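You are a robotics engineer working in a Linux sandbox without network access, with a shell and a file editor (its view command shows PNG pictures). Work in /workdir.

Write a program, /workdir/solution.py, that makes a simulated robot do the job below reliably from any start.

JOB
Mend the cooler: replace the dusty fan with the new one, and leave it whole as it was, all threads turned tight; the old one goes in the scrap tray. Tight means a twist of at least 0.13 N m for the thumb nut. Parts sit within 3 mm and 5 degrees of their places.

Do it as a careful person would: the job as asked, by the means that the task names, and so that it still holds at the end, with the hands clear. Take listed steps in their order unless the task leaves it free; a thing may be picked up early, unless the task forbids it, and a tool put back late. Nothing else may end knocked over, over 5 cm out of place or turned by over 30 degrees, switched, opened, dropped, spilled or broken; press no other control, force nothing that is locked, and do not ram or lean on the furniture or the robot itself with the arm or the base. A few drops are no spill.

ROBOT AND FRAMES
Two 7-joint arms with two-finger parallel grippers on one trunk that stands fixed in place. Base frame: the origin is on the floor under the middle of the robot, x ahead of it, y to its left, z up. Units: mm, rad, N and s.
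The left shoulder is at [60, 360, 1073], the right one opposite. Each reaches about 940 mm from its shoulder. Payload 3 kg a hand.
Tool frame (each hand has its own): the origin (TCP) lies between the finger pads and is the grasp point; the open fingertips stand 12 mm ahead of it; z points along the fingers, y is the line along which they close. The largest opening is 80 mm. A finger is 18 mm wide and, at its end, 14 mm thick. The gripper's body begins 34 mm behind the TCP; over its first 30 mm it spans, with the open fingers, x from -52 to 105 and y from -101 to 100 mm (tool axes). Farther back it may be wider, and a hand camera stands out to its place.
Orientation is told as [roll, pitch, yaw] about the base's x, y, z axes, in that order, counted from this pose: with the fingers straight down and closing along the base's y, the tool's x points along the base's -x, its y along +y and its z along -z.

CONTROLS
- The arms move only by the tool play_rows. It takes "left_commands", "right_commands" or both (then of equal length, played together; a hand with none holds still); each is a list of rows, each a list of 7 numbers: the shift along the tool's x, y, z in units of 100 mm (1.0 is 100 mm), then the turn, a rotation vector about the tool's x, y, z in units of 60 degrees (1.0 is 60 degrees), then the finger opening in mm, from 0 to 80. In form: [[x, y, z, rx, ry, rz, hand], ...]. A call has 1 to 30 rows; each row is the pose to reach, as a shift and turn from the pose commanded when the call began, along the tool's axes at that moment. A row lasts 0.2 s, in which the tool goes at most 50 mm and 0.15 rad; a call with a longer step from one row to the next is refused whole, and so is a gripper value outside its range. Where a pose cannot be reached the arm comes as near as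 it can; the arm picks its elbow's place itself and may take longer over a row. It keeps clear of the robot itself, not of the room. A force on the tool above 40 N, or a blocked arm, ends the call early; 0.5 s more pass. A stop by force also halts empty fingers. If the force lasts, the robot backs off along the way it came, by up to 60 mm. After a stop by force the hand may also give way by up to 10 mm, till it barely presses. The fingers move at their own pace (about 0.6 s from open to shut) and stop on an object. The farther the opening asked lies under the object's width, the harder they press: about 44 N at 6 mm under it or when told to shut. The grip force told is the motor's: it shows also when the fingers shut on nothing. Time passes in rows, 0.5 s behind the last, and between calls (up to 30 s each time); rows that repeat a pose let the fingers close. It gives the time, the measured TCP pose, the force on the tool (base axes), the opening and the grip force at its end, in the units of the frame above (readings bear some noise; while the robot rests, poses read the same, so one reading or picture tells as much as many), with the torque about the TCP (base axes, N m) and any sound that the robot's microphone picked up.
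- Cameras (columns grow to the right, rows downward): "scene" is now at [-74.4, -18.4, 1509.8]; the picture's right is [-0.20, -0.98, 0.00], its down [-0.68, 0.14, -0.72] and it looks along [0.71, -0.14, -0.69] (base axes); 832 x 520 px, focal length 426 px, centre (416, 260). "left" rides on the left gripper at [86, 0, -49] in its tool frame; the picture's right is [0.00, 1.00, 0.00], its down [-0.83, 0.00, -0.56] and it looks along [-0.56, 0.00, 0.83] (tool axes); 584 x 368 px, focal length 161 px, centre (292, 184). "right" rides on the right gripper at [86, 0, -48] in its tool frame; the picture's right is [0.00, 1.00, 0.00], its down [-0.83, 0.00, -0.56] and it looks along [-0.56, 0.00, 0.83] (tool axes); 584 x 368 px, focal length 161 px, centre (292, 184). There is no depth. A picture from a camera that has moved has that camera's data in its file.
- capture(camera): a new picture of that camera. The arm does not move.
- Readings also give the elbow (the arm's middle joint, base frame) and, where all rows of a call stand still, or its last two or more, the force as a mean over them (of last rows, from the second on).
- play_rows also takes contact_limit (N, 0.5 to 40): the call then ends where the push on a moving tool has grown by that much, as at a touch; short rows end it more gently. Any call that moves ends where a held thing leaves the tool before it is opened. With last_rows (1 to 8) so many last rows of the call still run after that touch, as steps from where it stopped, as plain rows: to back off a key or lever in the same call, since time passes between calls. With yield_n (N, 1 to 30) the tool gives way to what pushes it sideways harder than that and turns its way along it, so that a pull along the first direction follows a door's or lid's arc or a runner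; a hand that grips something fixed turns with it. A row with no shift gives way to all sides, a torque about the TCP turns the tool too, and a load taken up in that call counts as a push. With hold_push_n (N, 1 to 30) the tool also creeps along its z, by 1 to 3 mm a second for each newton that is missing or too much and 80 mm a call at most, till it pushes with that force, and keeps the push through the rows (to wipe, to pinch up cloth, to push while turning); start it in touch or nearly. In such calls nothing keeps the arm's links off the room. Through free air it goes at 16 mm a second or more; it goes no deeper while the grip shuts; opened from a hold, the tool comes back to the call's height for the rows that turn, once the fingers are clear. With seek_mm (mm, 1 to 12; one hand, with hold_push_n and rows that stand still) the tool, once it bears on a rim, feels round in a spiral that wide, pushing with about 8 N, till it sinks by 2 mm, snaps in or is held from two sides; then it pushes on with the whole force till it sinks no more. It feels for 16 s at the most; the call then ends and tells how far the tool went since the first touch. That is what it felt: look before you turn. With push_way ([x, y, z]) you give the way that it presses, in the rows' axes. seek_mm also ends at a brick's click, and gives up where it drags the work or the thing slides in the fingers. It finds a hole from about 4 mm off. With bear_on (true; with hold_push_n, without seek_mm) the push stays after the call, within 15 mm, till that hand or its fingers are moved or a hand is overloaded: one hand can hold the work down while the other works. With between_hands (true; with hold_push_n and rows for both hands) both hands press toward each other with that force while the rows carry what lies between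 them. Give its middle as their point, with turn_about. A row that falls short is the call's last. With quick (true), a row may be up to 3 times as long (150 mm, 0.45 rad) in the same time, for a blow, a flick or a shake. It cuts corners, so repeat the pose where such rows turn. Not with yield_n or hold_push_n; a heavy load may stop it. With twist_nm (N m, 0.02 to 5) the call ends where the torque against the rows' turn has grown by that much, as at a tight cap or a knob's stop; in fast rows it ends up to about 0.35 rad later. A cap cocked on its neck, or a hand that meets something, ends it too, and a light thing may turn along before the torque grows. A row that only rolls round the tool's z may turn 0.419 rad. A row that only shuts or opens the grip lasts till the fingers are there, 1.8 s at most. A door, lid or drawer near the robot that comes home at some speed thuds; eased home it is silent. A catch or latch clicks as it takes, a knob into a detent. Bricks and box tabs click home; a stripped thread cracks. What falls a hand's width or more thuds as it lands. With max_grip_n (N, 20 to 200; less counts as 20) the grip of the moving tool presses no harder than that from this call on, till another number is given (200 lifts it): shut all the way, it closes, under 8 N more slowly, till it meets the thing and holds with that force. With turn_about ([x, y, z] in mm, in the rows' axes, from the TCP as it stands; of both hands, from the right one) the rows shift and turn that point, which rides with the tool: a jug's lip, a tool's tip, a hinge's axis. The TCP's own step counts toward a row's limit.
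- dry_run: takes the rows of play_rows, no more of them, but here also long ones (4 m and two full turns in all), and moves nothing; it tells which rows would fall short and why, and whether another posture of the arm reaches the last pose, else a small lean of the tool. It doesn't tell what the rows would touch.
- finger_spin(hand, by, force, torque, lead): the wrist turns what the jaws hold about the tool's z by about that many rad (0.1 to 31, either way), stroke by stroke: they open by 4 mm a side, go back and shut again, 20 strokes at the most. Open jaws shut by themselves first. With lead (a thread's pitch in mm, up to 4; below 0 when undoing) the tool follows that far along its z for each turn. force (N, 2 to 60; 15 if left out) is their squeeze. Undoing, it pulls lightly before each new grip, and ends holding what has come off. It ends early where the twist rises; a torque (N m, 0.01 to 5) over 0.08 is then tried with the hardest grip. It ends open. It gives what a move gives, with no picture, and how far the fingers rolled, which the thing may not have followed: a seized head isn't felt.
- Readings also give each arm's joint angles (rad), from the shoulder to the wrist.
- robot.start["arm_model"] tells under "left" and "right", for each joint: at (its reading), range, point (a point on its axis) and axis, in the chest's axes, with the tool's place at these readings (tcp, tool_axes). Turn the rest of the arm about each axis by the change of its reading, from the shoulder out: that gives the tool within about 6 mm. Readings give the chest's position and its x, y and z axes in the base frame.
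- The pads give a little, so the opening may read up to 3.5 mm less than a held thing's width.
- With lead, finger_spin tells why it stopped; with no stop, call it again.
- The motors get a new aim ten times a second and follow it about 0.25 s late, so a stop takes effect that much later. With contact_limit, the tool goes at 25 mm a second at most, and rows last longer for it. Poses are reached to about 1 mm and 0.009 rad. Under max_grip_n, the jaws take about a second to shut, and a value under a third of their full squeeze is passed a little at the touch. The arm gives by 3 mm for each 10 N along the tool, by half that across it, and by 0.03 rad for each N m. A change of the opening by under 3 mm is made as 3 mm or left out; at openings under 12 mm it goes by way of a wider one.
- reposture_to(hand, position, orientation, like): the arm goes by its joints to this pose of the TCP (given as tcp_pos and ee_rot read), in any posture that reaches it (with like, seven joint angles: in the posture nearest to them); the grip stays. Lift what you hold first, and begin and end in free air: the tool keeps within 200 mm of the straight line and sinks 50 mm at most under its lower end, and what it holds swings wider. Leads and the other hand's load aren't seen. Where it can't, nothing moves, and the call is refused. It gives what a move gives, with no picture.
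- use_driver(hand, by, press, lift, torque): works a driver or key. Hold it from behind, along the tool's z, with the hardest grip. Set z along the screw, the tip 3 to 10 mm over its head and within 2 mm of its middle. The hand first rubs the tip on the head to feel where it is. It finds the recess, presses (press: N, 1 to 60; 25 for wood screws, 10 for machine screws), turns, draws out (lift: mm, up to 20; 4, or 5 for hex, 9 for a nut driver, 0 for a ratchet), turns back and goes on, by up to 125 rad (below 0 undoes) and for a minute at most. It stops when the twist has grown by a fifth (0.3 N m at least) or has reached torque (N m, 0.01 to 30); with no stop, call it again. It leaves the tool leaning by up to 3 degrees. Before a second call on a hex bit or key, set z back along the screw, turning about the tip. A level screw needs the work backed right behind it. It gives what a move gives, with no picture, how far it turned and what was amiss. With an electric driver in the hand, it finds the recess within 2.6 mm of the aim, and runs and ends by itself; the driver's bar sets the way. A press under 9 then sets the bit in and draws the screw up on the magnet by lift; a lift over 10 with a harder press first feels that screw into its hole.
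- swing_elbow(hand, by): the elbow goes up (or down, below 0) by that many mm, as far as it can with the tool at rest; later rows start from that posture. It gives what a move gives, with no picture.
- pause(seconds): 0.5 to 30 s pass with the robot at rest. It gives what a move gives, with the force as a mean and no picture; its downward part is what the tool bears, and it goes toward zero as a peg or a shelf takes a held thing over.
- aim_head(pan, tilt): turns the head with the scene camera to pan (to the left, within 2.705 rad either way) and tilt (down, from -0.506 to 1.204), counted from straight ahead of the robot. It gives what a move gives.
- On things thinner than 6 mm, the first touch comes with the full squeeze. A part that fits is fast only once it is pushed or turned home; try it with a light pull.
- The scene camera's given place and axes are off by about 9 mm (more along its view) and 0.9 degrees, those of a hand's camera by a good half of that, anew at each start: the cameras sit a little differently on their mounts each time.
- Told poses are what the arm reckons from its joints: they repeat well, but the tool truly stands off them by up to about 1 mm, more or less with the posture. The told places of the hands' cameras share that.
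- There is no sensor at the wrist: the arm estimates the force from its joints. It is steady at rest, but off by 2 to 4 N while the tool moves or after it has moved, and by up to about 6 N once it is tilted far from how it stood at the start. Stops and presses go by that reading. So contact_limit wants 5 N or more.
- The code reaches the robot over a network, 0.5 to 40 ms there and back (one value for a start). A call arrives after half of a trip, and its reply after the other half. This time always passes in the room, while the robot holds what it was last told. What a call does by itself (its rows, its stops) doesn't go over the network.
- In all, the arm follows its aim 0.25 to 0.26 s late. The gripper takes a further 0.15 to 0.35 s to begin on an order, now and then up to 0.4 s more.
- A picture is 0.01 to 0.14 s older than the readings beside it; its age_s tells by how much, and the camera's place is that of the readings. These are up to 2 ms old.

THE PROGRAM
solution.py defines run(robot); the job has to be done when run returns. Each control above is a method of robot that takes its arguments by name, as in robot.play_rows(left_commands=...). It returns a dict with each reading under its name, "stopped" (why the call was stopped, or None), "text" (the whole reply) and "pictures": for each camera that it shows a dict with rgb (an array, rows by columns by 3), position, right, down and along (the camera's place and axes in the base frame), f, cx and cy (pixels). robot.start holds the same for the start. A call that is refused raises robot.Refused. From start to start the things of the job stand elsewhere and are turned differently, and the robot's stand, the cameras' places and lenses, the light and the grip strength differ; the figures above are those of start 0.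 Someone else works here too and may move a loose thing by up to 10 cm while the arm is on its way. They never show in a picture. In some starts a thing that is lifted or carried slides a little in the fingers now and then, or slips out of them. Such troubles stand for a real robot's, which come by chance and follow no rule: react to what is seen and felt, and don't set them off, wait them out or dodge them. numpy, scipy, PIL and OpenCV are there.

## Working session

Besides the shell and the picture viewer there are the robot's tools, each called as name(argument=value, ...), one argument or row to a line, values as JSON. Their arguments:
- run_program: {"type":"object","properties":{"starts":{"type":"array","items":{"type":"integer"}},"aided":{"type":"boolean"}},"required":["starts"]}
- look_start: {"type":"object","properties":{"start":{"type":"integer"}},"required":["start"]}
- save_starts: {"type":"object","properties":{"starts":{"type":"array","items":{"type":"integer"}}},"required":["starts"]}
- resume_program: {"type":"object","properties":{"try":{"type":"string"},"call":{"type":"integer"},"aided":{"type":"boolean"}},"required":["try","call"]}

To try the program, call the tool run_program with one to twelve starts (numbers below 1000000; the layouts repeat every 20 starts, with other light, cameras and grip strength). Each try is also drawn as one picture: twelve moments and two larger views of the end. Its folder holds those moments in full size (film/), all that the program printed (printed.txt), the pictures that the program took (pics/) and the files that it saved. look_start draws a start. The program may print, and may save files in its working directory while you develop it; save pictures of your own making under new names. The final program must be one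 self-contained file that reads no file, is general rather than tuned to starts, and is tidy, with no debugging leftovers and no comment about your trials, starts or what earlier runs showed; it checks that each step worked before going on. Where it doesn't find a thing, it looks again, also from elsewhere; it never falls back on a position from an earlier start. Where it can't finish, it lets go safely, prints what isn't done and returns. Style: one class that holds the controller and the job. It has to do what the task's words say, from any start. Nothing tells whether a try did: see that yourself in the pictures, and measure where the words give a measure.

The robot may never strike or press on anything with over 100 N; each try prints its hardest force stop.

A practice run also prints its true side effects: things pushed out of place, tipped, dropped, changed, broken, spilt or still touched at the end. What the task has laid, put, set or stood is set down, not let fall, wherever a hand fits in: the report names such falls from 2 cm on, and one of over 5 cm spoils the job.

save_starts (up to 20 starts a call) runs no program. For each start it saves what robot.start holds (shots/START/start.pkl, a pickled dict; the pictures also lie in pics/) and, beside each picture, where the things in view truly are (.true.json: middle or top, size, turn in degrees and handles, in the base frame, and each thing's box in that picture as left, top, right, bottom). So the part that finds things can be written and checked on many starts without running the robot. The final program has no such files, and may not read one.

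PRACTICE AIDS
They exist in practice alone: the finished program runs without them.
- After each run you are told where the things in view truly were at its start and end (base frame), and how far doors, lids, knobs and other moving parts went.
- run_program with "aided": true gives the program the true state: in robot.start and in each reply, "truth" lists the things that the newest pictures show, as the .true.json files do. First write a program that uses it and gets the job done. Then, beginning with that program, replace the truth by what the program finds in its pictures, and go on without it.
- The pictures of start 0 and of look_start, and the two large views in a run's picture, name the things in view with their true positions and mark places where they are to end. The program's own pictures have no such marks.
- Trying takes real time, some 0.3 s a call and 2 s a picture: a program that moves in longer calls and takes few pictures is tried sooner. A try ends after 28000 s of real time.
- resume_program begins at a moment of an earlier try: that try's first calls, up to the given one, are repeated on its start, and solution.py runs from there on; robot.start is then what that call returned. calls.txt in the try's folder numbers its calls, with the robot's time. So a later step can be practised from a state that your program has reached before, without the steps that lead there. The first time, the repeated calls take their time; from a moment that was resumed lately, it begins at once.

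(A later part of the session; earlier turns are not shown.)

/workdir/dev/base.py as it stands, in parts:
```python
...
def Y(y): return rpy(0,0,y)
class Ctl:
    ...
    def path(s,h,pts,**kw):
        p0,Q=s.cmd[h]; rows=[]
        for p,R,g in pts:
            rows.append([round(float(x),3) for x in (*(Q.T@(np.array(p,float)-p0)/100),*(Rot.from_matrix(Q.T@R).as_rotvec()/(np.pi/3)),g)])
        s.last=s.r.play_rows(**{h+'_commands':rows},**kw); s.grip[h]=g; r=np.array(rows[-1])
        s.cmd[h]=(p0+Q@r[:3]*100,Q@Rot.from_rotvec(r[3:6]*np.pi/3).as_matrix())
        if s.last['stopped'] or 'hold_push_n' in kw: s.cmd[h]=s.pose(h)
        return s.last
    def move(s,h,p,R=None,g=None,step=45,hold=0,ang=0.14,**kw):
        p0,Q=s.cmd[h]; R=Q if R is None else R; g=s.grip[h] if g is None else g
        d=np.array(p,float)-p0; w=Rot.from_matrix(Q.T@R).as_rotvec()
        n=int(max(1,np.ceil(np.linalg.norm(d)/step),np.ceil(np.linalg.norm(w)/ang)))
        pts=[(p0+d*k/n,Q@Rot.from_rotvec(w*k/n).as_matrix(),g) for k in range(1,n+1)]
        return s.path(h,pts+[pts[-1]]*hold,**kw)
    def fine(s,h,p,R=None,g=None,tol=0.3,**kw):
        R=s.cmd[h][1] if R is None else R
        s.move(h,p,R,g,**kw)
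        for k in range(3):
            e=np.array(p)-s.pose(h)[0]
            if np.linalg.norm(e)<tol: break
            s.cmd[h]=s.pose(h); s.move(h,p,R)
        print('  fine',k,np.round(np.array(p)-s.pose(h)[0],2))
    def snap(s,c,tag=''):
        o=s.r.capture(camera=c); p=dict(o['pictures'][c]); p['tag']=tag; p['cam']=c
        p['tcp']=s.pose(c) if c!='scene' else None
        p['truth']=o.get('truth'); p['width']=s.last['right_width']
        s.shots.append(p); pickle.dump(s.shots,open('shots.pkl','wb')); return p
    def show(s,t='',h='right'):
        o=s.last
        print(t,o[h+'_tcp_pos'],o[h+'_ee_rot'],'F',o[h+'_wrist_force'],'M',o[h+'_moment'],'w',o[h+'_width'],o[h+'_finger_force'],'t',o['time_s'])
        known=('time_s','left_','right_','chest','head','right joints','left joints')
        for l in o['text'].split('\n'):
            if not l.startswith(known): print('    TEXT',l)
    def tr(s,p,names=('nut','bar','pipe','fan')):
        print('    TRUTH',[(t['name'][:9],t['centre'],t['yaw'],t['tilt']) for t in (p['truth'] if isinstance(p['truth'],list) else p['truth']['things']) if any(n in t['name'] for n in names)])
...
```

View /workdir/v/a.png

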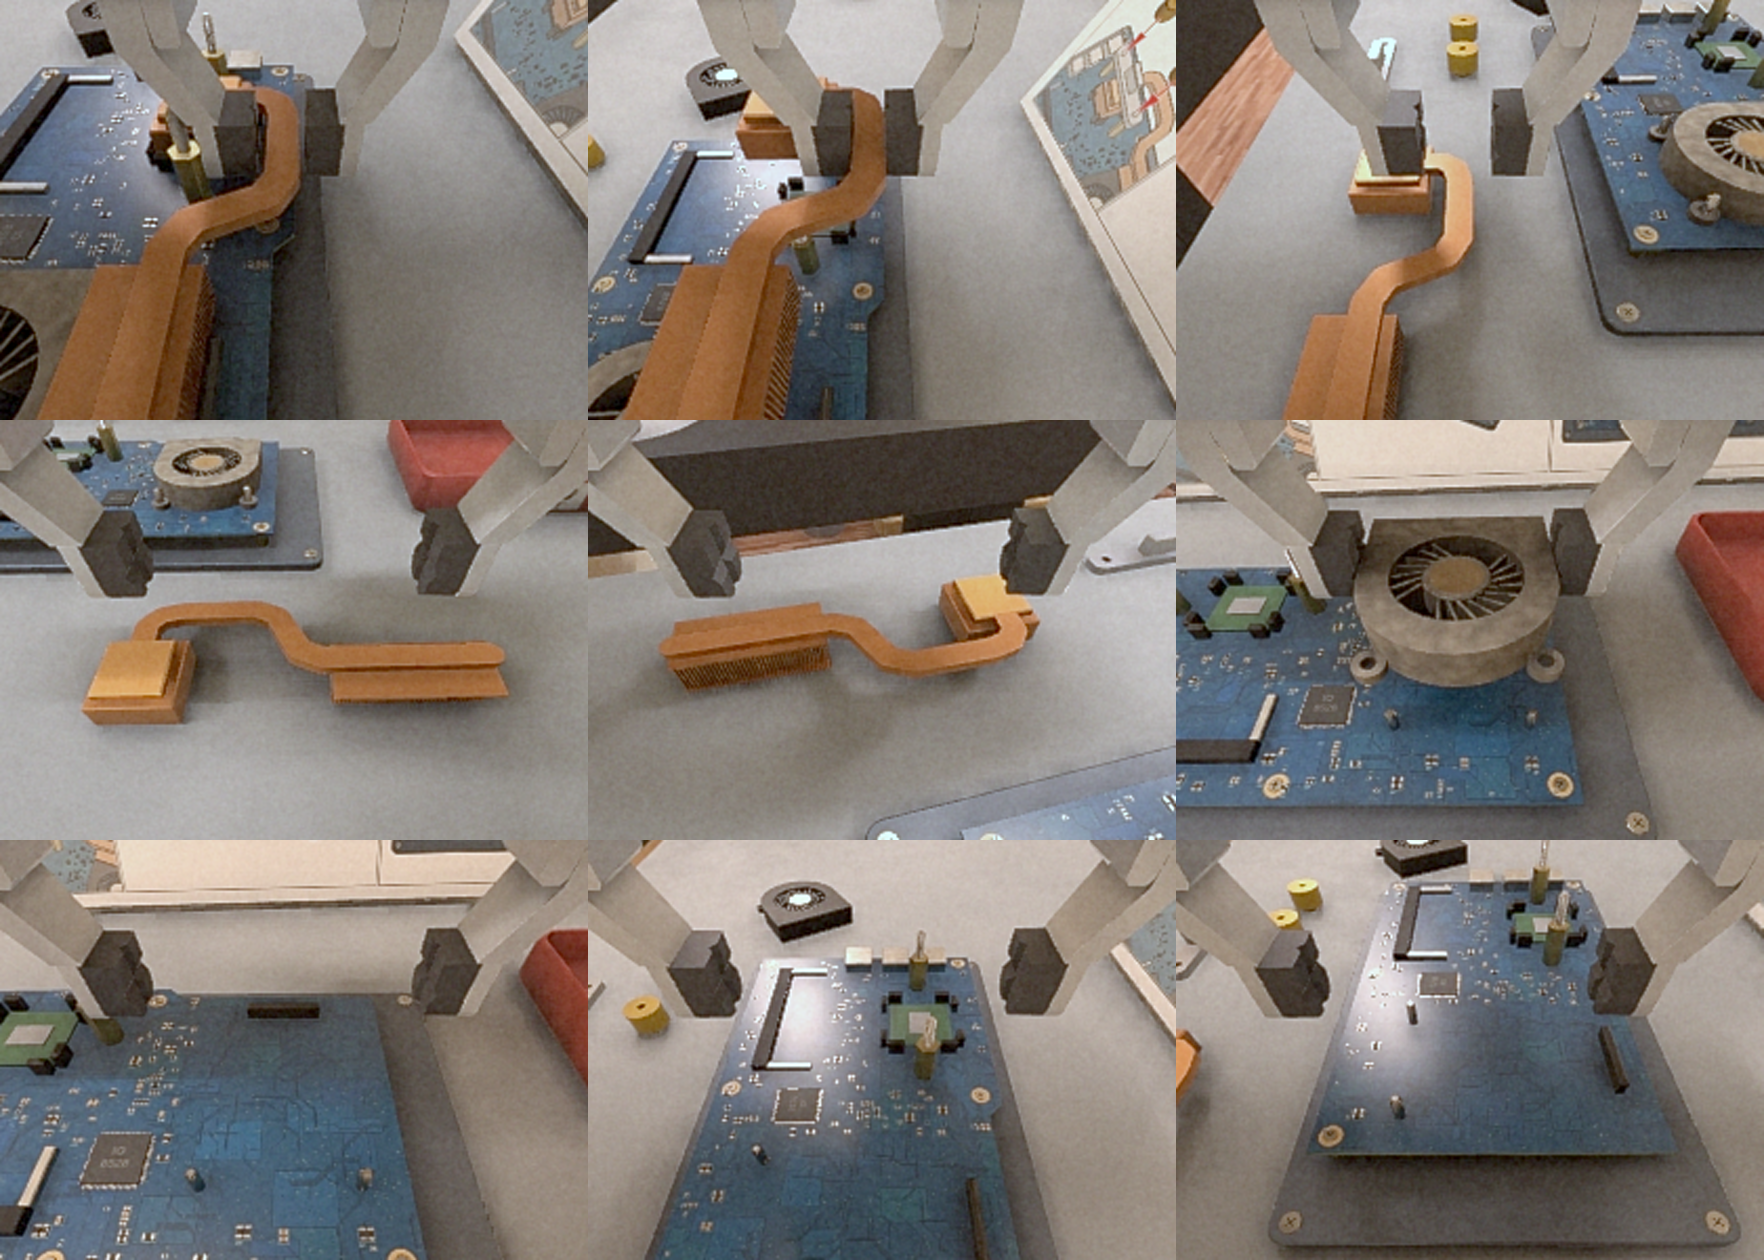

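View /workdir/v/b.png

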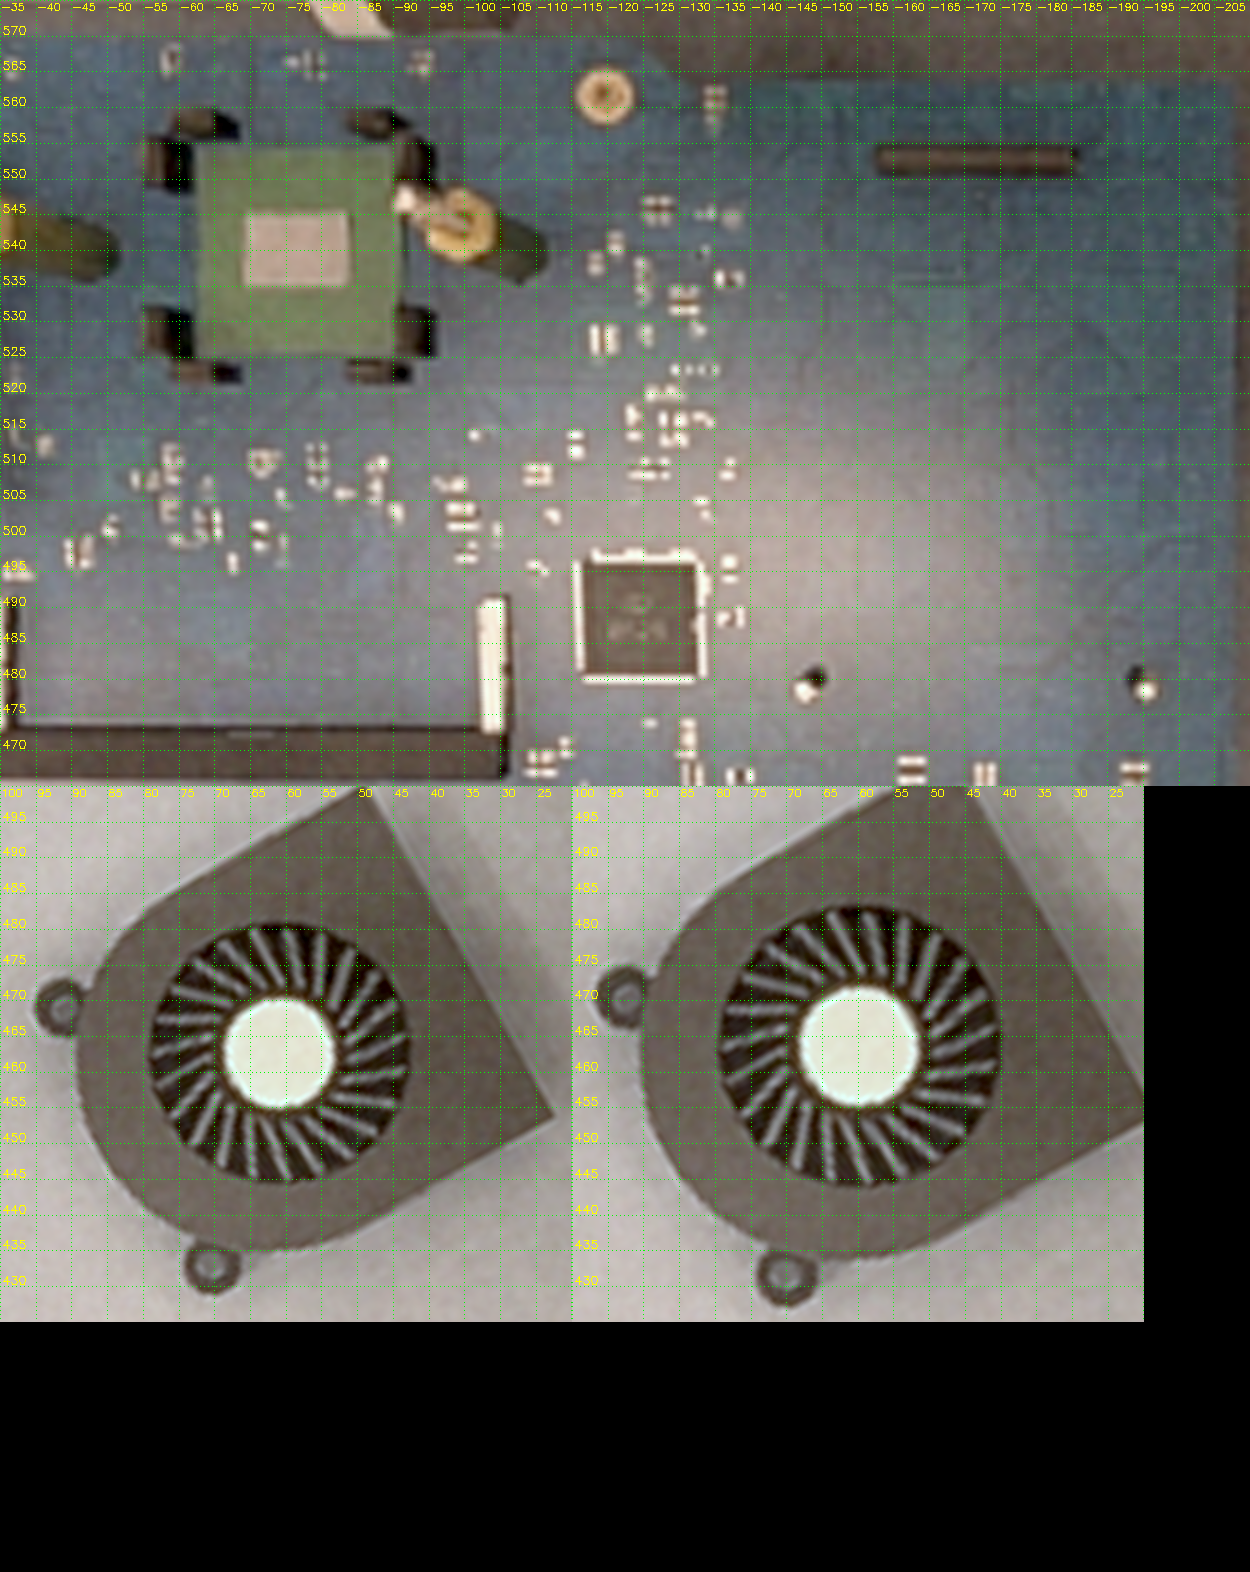

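```bash
cd /workdir; sed -i "s/        if s.last\['stopped'\] or/        if s.last['stopped'] and 'contact_limit' not in kw and 'twist_nm' not in kw: print('!!!',s.last['stopped'])\n        if s.last['stopped'] or/; s/print('    TEXT',l)/print('    TEXT',l[:90])/" dev/base.py; cat dev/base.py > solution.py; cat >> solution.py <<'EOF'
def run(robot):
    c=Ctl(robot)
    def trials(G,yaw,ztop,zend,name,offs):
        for dx,dy,da in offs:
            P=np.array([G[0]+dx,G[1]+dy])
            c.move(H,[*P,ztop],Y(yaw+da))
            c.move(H,[*P,zend-2],step=1.5,contact_limit=7); o=c.last
            print(name,(dx,dy,da),'dev',(np.array(o['right_tcp_pos'])-[*G,zend]).round(1),'F',o['right_wrist_force'],bool(o['stopped']))
            c.tr(c.snap(H,name),[name]) if (dx,dy,da)==(0,0,0) or abs(o['right_tcp_pos'][2]-zend)>2 else 0
            if (dx,dy,da)!=(0,0,0): c.move(H,[*P,ztop],step=5)
    u=np.array([.5,-.866]); hub=np.array([462.6,61.2]); G=hub+u*9
    c.fine(H,[*G,772],Y(-1.047)); c.move(H,[*G,755],step=3); c.move(H,[*G,755],g=0); c.show('grip'); c.tr(c.snap(H,'newgrip'),['new'])
    c.move(H,[*G,810],step=10); c.move(H,[511,-172,810],Y(0),step=25); c.tr(c.snap(H,'newup'),['new'])
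    trials([511,-172],0,783,769,'new',[(.8,0,0),(-.8,0,0),(0,1.5,0),(1.5,0,0),(-1.5,0,0),(0,-2.2,0),(0,0,.03),(0,0,0)])
    c.move(H,c.cmd[H][0],g=66); c.tr(c.snap(H,'new'),['new']); c.move(H,[511,-172,815])
    G=[400,-190]; c.move(H,[*G,815],Y(Q),g=20); c.fine(H,[*G,775]); c.move(H,[*G,761],step=3); c.move(H,[*G,761],g=0); c.show('grip'); c.tr(c.snap(H,'pipegrip'),['pipe'])
    c.move(H,[*G,812],step=10); c.move(H,[566.8,-104,812],step=25); c.tr(c.snap(H,'pipeup'),['pipe'])
    trials([566.8,-104],Q,790,775,'pipe',[(.8,0,0),(-.8,0,0),(0,1.5,0),(1.5,0,0),(-1.5,0,0),(0,-2.2,0),(0,0,.02),(0,0,-.02),(0,0,0)])
    c.move(H,c.cmd[H][0],g=13.5); c.tr(c.snap(H,'pipe'),['pipe']); c.move(H,[566.8,-104,815])
    G=[350,-60]; c.move(H,[*G,815],Y(Q),g=20); c.fine(H,[*G,770]); c.move(H,[*G,757.5],step=3); c.move(H,[*G,757.5],g=0); c.show('grip'); c.tr(c.snap(H,'bargrip'),['bar'])
    c.move(H,[*G,812],step=10); c.move(H,[540,-78,812],step=25); c.tr(c.snap(H,'barup'),['bar'])
    trials([540,-78],Q,804,787.5,'bar',[(.8,0,0),(0,.8,0),(0,1.5,0),(1.5,0,0),(0,-2.2,0),(0,0,.03),(0,0,0)])
    c.move(H,c.cmd[H][0],g=20); c.tr(c.snap(H,'bar'),['bar']); c.move(H,[540,-78,815])
    G=[399.3,-20]; c.move(H,[*G,815],Y(Q),g=30); c.fine(H,[*G,770]); c.move(H,[*G,754],step=3); c.move(H,[*G,754],g=0); c.show('grip'); c.tr(c.snap(H,'nutgrip'),['nut'])
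    c.move(H,[*G,812],step=10); c.move(H,[540,-48,812],step=25); c.tr(c.snap(H,'nutup'),['nut'])
    trials([540,-48],Q,802,792.3,'nut',[(.8,0,0),(0,.8,0),(0,1.5,0),(1.5,0,0),(0,-2.2,0),(0,0,0)])
EOF
```

```text
(no output)
```

resume_program(
  try="runs/009_start1",
  call=167,
  aided=true,
)

```text
start 1: the program ran to its end; ended at 501 s after 158 calls; force stops 1, the hardest at 44 N; side effects: thumb nut is still touched; picture: runs/010_start1/film.png
truly, at the start (base frame, mm): new fan middle [463.0, 60.0, 746.0], turned -150.0 degrees; copper heat pipe middle [548.0, -131.0, 762.0], turned -90.0 degrees; clamp bar middle [540.0, -78.0, 777.0], turned -90.0 degrees; thumb nut middle [540.0, -48.0, 781.0], turned -90.0 degrees; thumb nut middle [540.0, -108.0, 781.0], turned -90.0 degrees; dusty fan middle [504.0, -172.0, 760.0], turned -90.0 degrees; scrap tray top [547.0, -345.0, 744.0], turned -90.0 degrees; scrap tray middle [547.0, -345.0, 751.0], turned -90.0 degrees; leaflet middle [766.0, -172.0, 873.0], turned -88.0 degrees; rubber foot middle [407.0, 265.0, 746.0], turned -95.0 degrees; rubber foot middle [467.0, 265.0, 746.0], turned -81.0 degrees; plug block middle [537.0, 265.0, 750.0], turned -82.0 degrees; battery cover middle [487.0, 345.0, 750.0], turned 2.0 degrees
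truly, at the end (base frame, mm): new fan middle [504.0, -172.0, 760.0], turned -90.0 degrees; copper heat pipe middle [548.0, -131.0, 762.0], turned -90.0 degrees; clamp bar middle [540.0, -78.0, 777.0], turned -90.0 degrees; thumb nut middle [540.0, -48.0, 785.0], turned -6.0 degrees; thumb nut middle [399.0, -61.0, 746.0], turned 23.0 degrees; dusty fan middle [547.0, -344.0, 750.0], turned -90.0 degrees; scrap tray top [547.0, -345.0, 744.0], turned -90.0 degrees; leaflet middle [766.0, -172.0, 873.0], turned -88.0 degrees; scrap tray middle [547.0, -345.0, 751.0], turned -90.0 degrees; plug block middle [537.0, 265.0, 750.0], turned -82.0 degrees; rubber foot middle [467.0, 265.0, 746.0], turned -81.0 degrees; battery cover middle [487.0, 345.0, 750.0], turned 2.0 degrees; rubber foot middle [407.0, 265.0, 746.0], turned -95.0 degrees; battery cell middle [395.0, 450.0, 753.0], turned -180.0 degrees; protection board middle [442.0, 550.0, 753.0], turned -90.0 degrees; cell holder middle [403.0, 550.0, 745.0], turned -90.0 degrees
.7] True
    TRUTH [('copper he', [547.0, -133.0, 772.0], -90.0, 13)]
pipe (0, 0, 0.02) dev [0.1 0.4 2.3] F [-0.8, 2.3, 2.1] True
    TRUTH [('copper he', [547.0, -131.0, 770.0], -89.0, 13)]
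pipe (0, 0, -0.02) dev [ 0.  -0.2  3.8] F [1.3, 1.0, 2.0] True
    TRUTH [('copper he', [547.0, -131.0, 770.0], -91.0, 12)]
pipe (0, 0, 0) dev [0.1 0.3 3.6] F [-0.2, 0.7, 0.5] True
    TRUTH [('copper he', [547.0, -131.0, 770.0], -90.0, 12)]
    TRUTH [('copper he', [548.0, -131.0, 762.0], -90.0, 0)]
  fine 2 [-0.1 -0.3  0.5]
grip [350.4, -59.9, 757.3] [0.002, 0.002, 1.574] F [-0.3, -1.2, 2.4] M [-0.03, 0.12, -0.06] w 5.0 44.2 t 432.0
    TEXT stops so far: 1, the hardest at 44 N
    TRUTH [('clamp bar', [350.0, -60.0, 747.0], -90.0, 1)]
    TRUTH [('clamp bar', [540.0, -78.0, 801.0], -90.0, 0)]
bar (0.8, 0, 0) dev [0.9 0.9 0.4] F [0.1, 1.1, 2.3] True
bar (0, 0.8, 0) dev [0.  0.8 0.4] F [0.2, 0.9, 1.1] True
bar (0, 1.5, 0) dev [0.3 1.4 0.4] F [-1.8, 0.0, 5.7] False
bar (1.5, 0, 0) dev [ 2.5 -0.7 12.4] F [0.1, 1.4, 1.3] True
    TRUTH [('clamp bar', [542.0, -79.0, 789.0], -90.0, 0)]
bar (0, -2.2, 0) dev [-0.2 -2.5 12.4] F [0.0, -0.8, 1.8] True
    TRUTH [('clamp bar', [540.0, -81.0, 789.0], -90.0, 1)]
bar (0, 0, 0.03) dev [0.5 0.3 0.4] F [1.8, 0.3, 1.7] True
bar (0, 0, 0) dev [-0.4  0.3  0.2] F [2.6, 2.7, 4.5] False
    TRUTH [('clamp bar', [539.0, -78.0, 777.0], -90.0, 1)]
    TRUTH [('clamp bar', [540.0, -78.0, 777.0], -90.0, 0)]
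  fine 2 [-0.4 -0.1  0.3]
grip [399.4, -19.9, 753.7] [0.007, -0.002, 1.576] F [0.6, 0.9, 0.7] M [-0.2, 0.15, 0.13] w 16.9 43.7 t 476.4
    TEXT stops so far: 1, the hardest at 44 N
    TRUTH [('thumb nut', [399.0, -20.0, 747.0], -4.0, 0), ('thumb nut', [399.0, -61.0, 746.0], 23.0, 0)]
    TRUTH [('thumb nut', [540.0, -47.0, 804.0], -4.0, 0), ('thumb nut', [399.0, -61.0, 746.0], 23.0, 0)]
nut (0.8, 0, 0) dev [0.4 0.7 0. ] F [0.4, -0.7, 2.0] True
nut (0, 0.8, 0) dev [ 0.3  0.7 -0.1] F [0.4, 0.3, -0.2] True
nut (0, 1.5, 0) dev [0.4 0.8 0.2] F [-0.4, -3.1, 2.0] True
nut (1.5, 0, 0) dev [1.8 1.1 4.4] F [-0.1, 0.0, 2.2] True
    TRUTH [('thumb nut', [541.0, -48.0, 789.0], -5.0, 1), ('thumb nut', [399.0, -61.0, 746.0], 23.0, 0)]
nut (0, -2.2, 0) dev [-0.1 -1.7  4.2] F [0.6, 0.1, 1.8] True
    TRUTH [('thumb nut', [539.0, -50.0, 789.0], -5.0, 1), ('thumb nut', [399.0, -61.0, 746.0], 23.0, 0)]
nut (0, 0, 0) dev [0.3 0.5 0.6] F [0.4, 1.6, 1.6] True
    TRUTH [('thumb nut', [540.0, -48.0, 785.0], -6.0, 0), ('thumb nut', [399.0, -61.0, 746.0], 23.0, 0)]
```

```bash
cd /workdir; cut -c1-150 runs/010*/printed.txt | head -56; tail -1 runs/010*/calls.txt
```

```text
  fine 2 [ 0.5  -0.99 -0.2 ]
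grip [467.5, 53.6, 755.5] [-0.002, 0.0, -1.054] F [0.8, 1.0, 1.0] M [-0.22, 0.1, -0.08] w 53.1 44.0 t 332.6
    TEXT stops so far: 1, the hardest at 44 N
    TRUTH [('new fan', [463.0, 60.0, 746.0], -150.0, 0)]
    TRUTH [('new fan', [502.0, -171.0, 801.0], -90.0, 0)]
new (0.8, 0, 0) dev [-0.4  0.2  9.2] F [0.7, 0.3, 2.1] True
    TRUTH [('new fan', [503.0, -172.0, 769.0], -90.0, 0)]
new (-0.8, 0, 0) dev [0.4 0.  0.7] F [2.7, 0.0, 2.5] True
new (0, 1.5, 0) dev [-1.1  1.9  9.4] F [-1.1, -0.2, 1.1] True
    TRUTH [('new fan', [502.0, -170.0, 769.0], -90.0, 0)]
new (1.5, 0, 0) dev [1.4 0.1 0.6] F [-0.4, 0.2, 1.1] True
new (-1.5, 0, 0) dev [-1.1 -0.1  9.1] F [1.7, 0.1, 1.6] True
    TRUTH [('new fan', [502.0, -172.0, 769.0], -90.0, 0)]
new (0, -2.2, 0) dev [-0.4 -2.5  9.3] F [0.8, -1.1, 0.8] True
    TRUTH [('new fan', [503.0, -174.0, 769.0], -90.0, 0)]
new (0, 0, 0.03) dev [ 0.2 -0.3  9.3] F [0.3, -0.5, 2.5] True
    TRUTH [('new fan', [503.0, -172.0, 769.0], -88.0, 1)]
new (0, 0, 0) dev [0.5 0.2 0.4] F [2.5, -0.7, 6.3] False
    TRUTH [('new fan', [504.0, -172.0, 760.0], -90.0, 0)]
    TRUTH [('new fan', [504.0, -172.0, 760.0], -90.0, 0)]
  fine 2 [0.  0.1 0.1]
grip [400.1, -189.8, 761.0] [0.006, 0.004, 1.569] F [0.0, 1.4, 1.9] M [-0.27, 0.08, -0.03] w 8.5 43.6 t 377.2
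    TEXT stops so far: 1, the hardest at 44 N
    TRUTH [('copper he', [381.0, -217.0, 748.0], -90.0, 1)]
    TRUTH [('copper he', [547.0, -131.0, 798.0], -90.0, 1)]
pipe (0.8, 0, 0) dev [ 1.4 -0.1  0.9] F [0.0, -0.1, 1.8] True
pipe (-0.8, 0, 0) dev [-0.4  0.4  2.5] F [0.2, 0.1, 1.3] True
    TRUTH [('copper he', [546.0, -130.0, 770.0], -90.0, 14)]
pipe (0, 1.5, 0) dev [0.2 1.1 2.6] F [-0.1, -1.0, 2.2] True
    TRUTH [('copper he', [547.0, -130.0, 770.0], -89.0, 13)]
pipe (1.5, 0, 0) dev [1.5 0.3 2.5] F [-0.2, 0.2, 1.4] True
    TRUTH [('copper he', [548.0, -130.0, 769.0], -90.0, 14)]
pipe (-1.5, 0, 0) dev [-1.7  0.4  2.8] F [0.7, 1.2, 2.7] True
    TRUTH [('copper he', [545.0, -130.0, 770.0], -90.0, 14)]
pipe (0, -2.2, 0) dev [-0.4 -2.1  5. ] F [-0.2, 0.4, 1.7] True
    TRUTH [('copper he', [547.0, -133.0, 772.0], -90.0, 13)]
pipe (0, 0, 0.02) dev [0.1 0.4 2.3] F [-0.8, 2.3, 2.1] True
    TRUTH [('copper he', [547.0, -131.0, 770.0], -89.0, 13)]
pipe (0, 0, -0.02) dev [ 0.  -0.2  3.8] F [1.3, 1.0, 2.0] True
    TRUTH [('copper he', [547.0, -131.0, 770.0], -91.0, 12)]
pipe (0, 0, 0) dev [0.1 0.3 3.6] F [-0.2, 0.7, 0.5] True
    TRUTH [('copper he', [547.0, -131.0, 770.0], -90.0, 12)]
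    TRUTH [('copper he', [548.0, -131.0, 762.0], -90.0, 0)]
  fine 2 [-0.1 -0.3  0.5]
grip [350.4, -59.9, 757.3] [0.002, 0.002, 1.574] F [-0.3, -1.2, 2.4] M [-0.03, 0.12, -0.06] w 5.0 44.2 t 432.0
    TEXT stops so far: 1, the hardest at 44 N
    TRUTH [('clamp bar', [350.0, -60.0, 747.0], -90.0, 1)]
    TRUTH [('clamp bar', [540.0, -78.0, 801.0], -90.0, 0)]
bar (0.8, 0, 0) dev [0.9 0.9 0.4] F [0.1, 1.1, 2.3] True
bar (0, 0.8, 0) dev [0.  0.8 0.4] F [0.2, 0.9, 1.1] True
bar (0, 1.5, 0) dev [0.3 1.4 0.4] F [-1.8, 0.0, 5.7] False
bar (1.5, 0, 0) dev [ 2.5 -0.7 12.4] F [0.1, 1.4, 1.3] True
    TRUTH [('clamp bar', [542.0, -79.0, 789.0], -90.0, 0)]
bar (0, -2.2, 0) dev [-0.2 -2.5 12.4] F [0.0, -0.8, 1.8] True
    TRUTH [('clamp bar', [540.0, -81.0, 789.0], -90.0, 1)]
bar (0, 0, 0.03) dev [0.5 0.3 0.4] F [1.8, 0.3, 1.7] True
325 501.4 s capture
```

```bash
cd /workdir; ls; ls dev runs; cat dev/base.py; cat dev/mont.py
```

```text
dev
pics
runs
shots
solution.py
start0
v
dev:
ba.py
ba0.py
base.py
m0.npy
m1.npy
mont.py

runs:
002_start1
003_start1
004_start1
005_start1
006_start1
007_start1
008_start1
009_start1
010_start1
import numpy as np, pickle, time
from scipy.spatial.transform import Rotation as Rot
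R0=np.diag([-1.,1,-1])
def rpy(r,p,y): return Rot.from_euler('xyz',[r,p,y]).as_matrix()@R0
def Y(y): return rpy(0,0,y)
class Ctl:
    def __init__(s,robot):
        s.r=robot; s.last=robot.start; s.cmd={}; s.grip={}
        for h in('left','right'):
            s.cmd[h]=s.pose(h); s.grip[h]=s.last[h+'_width']
        s.shots=[]
    def pose(s,h): return np.array(s.last[h+'_tcp_pos'],float), rpy(*s.last[h+'_ee_rot'])
    def path(s,h,pts,**kw):
        p0,Q=s.cmd[h]; rows=[]
        for p,R,g in pts:
            rows.append([round(float(x),3) for x in (*(Q.T@(np.array(p,float)-p0)/100),*(Rot.from_matrix(Q.T@R).as_rotvec()/(np.pi/3)),g)])
        s.last=s.r.play_rows(**{h+'_commands':rows},**kw); s.grip[h]=g; r=np.array(rows[-1])
        s.cmd[h]=(p0+Q@r[:3]*100,Q@Rot.from_rotvec(r[3:6]*np.pi/3).as_matrix())
        if s.last['stopped'] and 'contact_limit' not in kw and 'twist_nm' not in kw: print('!!!',s.last['stopped'])
        if s.last['stopped'] or 'hold_push_n' in kw: s.cmd[h]=s.pose(h)
        return s.last
    def move(s,h,p,R=None,g=None,step=45,hold=0,ang=0.14,**kw):
        p0,Q=s.cmd[h]; R=Q if R is None else R; g=s.grip[h] if g is None else g
        d=np.array(p,float)-p0; w=Rot.from_matrix(Q.T@R).as_rotvec()
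        n=int(max(1,np.ceil(np.linalg.norm(d)/step),np.ceil(np.linalg.norm(w)/ang)))
        pts=[(p0+d*k/n,Q@Rot.from_rotvec(w*k/n).as_matrix(),g) for k in range(1,n+1)]
        return s.path(h,pts+[pts[-1]]*hold,**kw)
    def fine(s,h,p,R=None,g=None,tol=0.3,**kw):
        R=s.cmd[h][1] if R is None else R
        s.move(h,p,R,g,**kw)
        for k in range(3):
            e=np.array(p)-s.pose(h)[0]
            if np.linalg.norm(e)<tol: break
            s.cmd[h]=s.pose(h); s.move(h,p,R)
        print('  fine',k,np.round(np.array(p)-s.pose(h)[0],2))
    def snap(s,c,tag=''):
        o=s.r.capture(camera=c); p=dict(o['pictures'][c]); p['tag']=tag; p['cam']=c
        p['tcp']=s.pose(c) if c!='scene' else None
        p['truth']=o.get('truth'); p['width']=s.last['right_width']
        s.shots.append(p); pickle.dump(s.shots,open('shots.pkl','wb')); return p
    def show(s,t='',h='right'):
        o=s.last
        print(t,o[h+'_tcp_pos'],o[h+'_ee_rot'],'F',o[h+'_wrist_force'],'M',o[h+'_moment'],'w',o[h+'_width'],o[h+'_finger_force'],'t',o['time_s'])
        known=('time_s','left_','right_','chest','head','right joints','left joints')
        for l in o['text'].split('\n'):
            if not l.startswith(known): print('    TEXT',l[:90])
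    def tr(s,p,names=('nut','bar','pipe','fan')):
        print('    TRUTH',[(t['name'][:9],t['centre'],t['yaw'],t['tilt']) for t in (p['truth'] if isinstance(p['truth'],list) else p['truth']['things']) if any(n in t['name'] for n in names)])
    def spin(s,h='right',**kw):
        s.last=s.r.finger_spin(hand=h,**kw); print('spin',kw); s.show(h=h); s.cmd[h]=s.pose(h); s.grip[h]=s.last[h+'_width']
    def strokes(s,xy,z,a,b,n,dz,shut=15,opn=24,m=3):
        pts=[]
        for k in range(n):
            pts+=[([*xy,z],Y(a),shut)]+[([*xy,z+dz*q/m],Y(a+(b-a)*q/m),shut) for q in range(1,m+1)]
            z+=dz
            pts+=[([*xy,z],Y(b),opn)]+[([*xy,z],Y(b+(a-b)*q/m),opn) for q in range(1,m+1)]
        s.path('right',pts); return z
H='right'; Q=np.pi/2
import sys,pickle,numpy as np,cv2
from PIL import Image
def mont(ims,cols,out,scale=1):
    ims=[cv2.resize(np.ascontiguousarray(i),None,fx=scale,fy=scale,interpolation=cv2.INTER_CUBIC) for i in ims]
    h=max(i.shape[0] for i in ims); w=max(i.shape[1] for i in ims)
    rows=-(-len(ims)//cols); W=np.zeros((rows*h,cols*w,3),np.uint8)
    for k,i in enumerate(ims):
        if i.ndim==2: i=np.dstack([i]*3)
        W[k//cols*h:k//cols*h+i.shape[0],k%cols*w:k%cols*w+i.shape[1]]=i
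    Image.fromarray(W).save(out)
def ortho(p,z,x0,x1,y0,y1,res=0.25):
    xs=np.arange(x1,x0,-res); ys=np.arange(y1,y0,-res)
    X,Y=np.meshgrid(xs,ys,indexing='ij'); P=np.stack([X,Y,np.full_like(X,z)],-1)-p['position']
    d=P@p['along']; u=p['cx']+p['f']*(P@p['right'])/d; v=p['cy']+p['f']*(P@p['down'])/d
    return cv2.remap(p['rgb'],(u-.5).astype('f4'),(v-.5).astype('f4'),cv2.INTER_CUBIC)
def grid(im,x0,x1,y0,y1,res,step=10):
    im=im.copy()
    for x in range(int(np.ceil(x0/step))*step,int(x1)+1,step):
        r=int(round((x1-x)/res)); 
        if 0<=r<im.shape[0]: im[r,::4]=(0,255,0); cv2.putText(im,str(x),(2,r-2),0,0.4,(255,255,0),1)
    for y in range(int(np.ceil(y0/step))*step,int(y1)+1,step):
        c=int(round((y1-y)/res)); 
        if 0<=c<im.shape[1]: im[::4,c]=(0,255,0); cv2.putText(im,str(y),(c+1,10),0,0.35,(255,255,0),1)
    return im
def bright(im,g=0.7):
    im=im.astype('f4'); m=im.reshape(-1,3).mean(0); im=im*(m.mean()/m)**0.7
    return (255*np.clip(im/255,0,1)**g).astype('u1')
```

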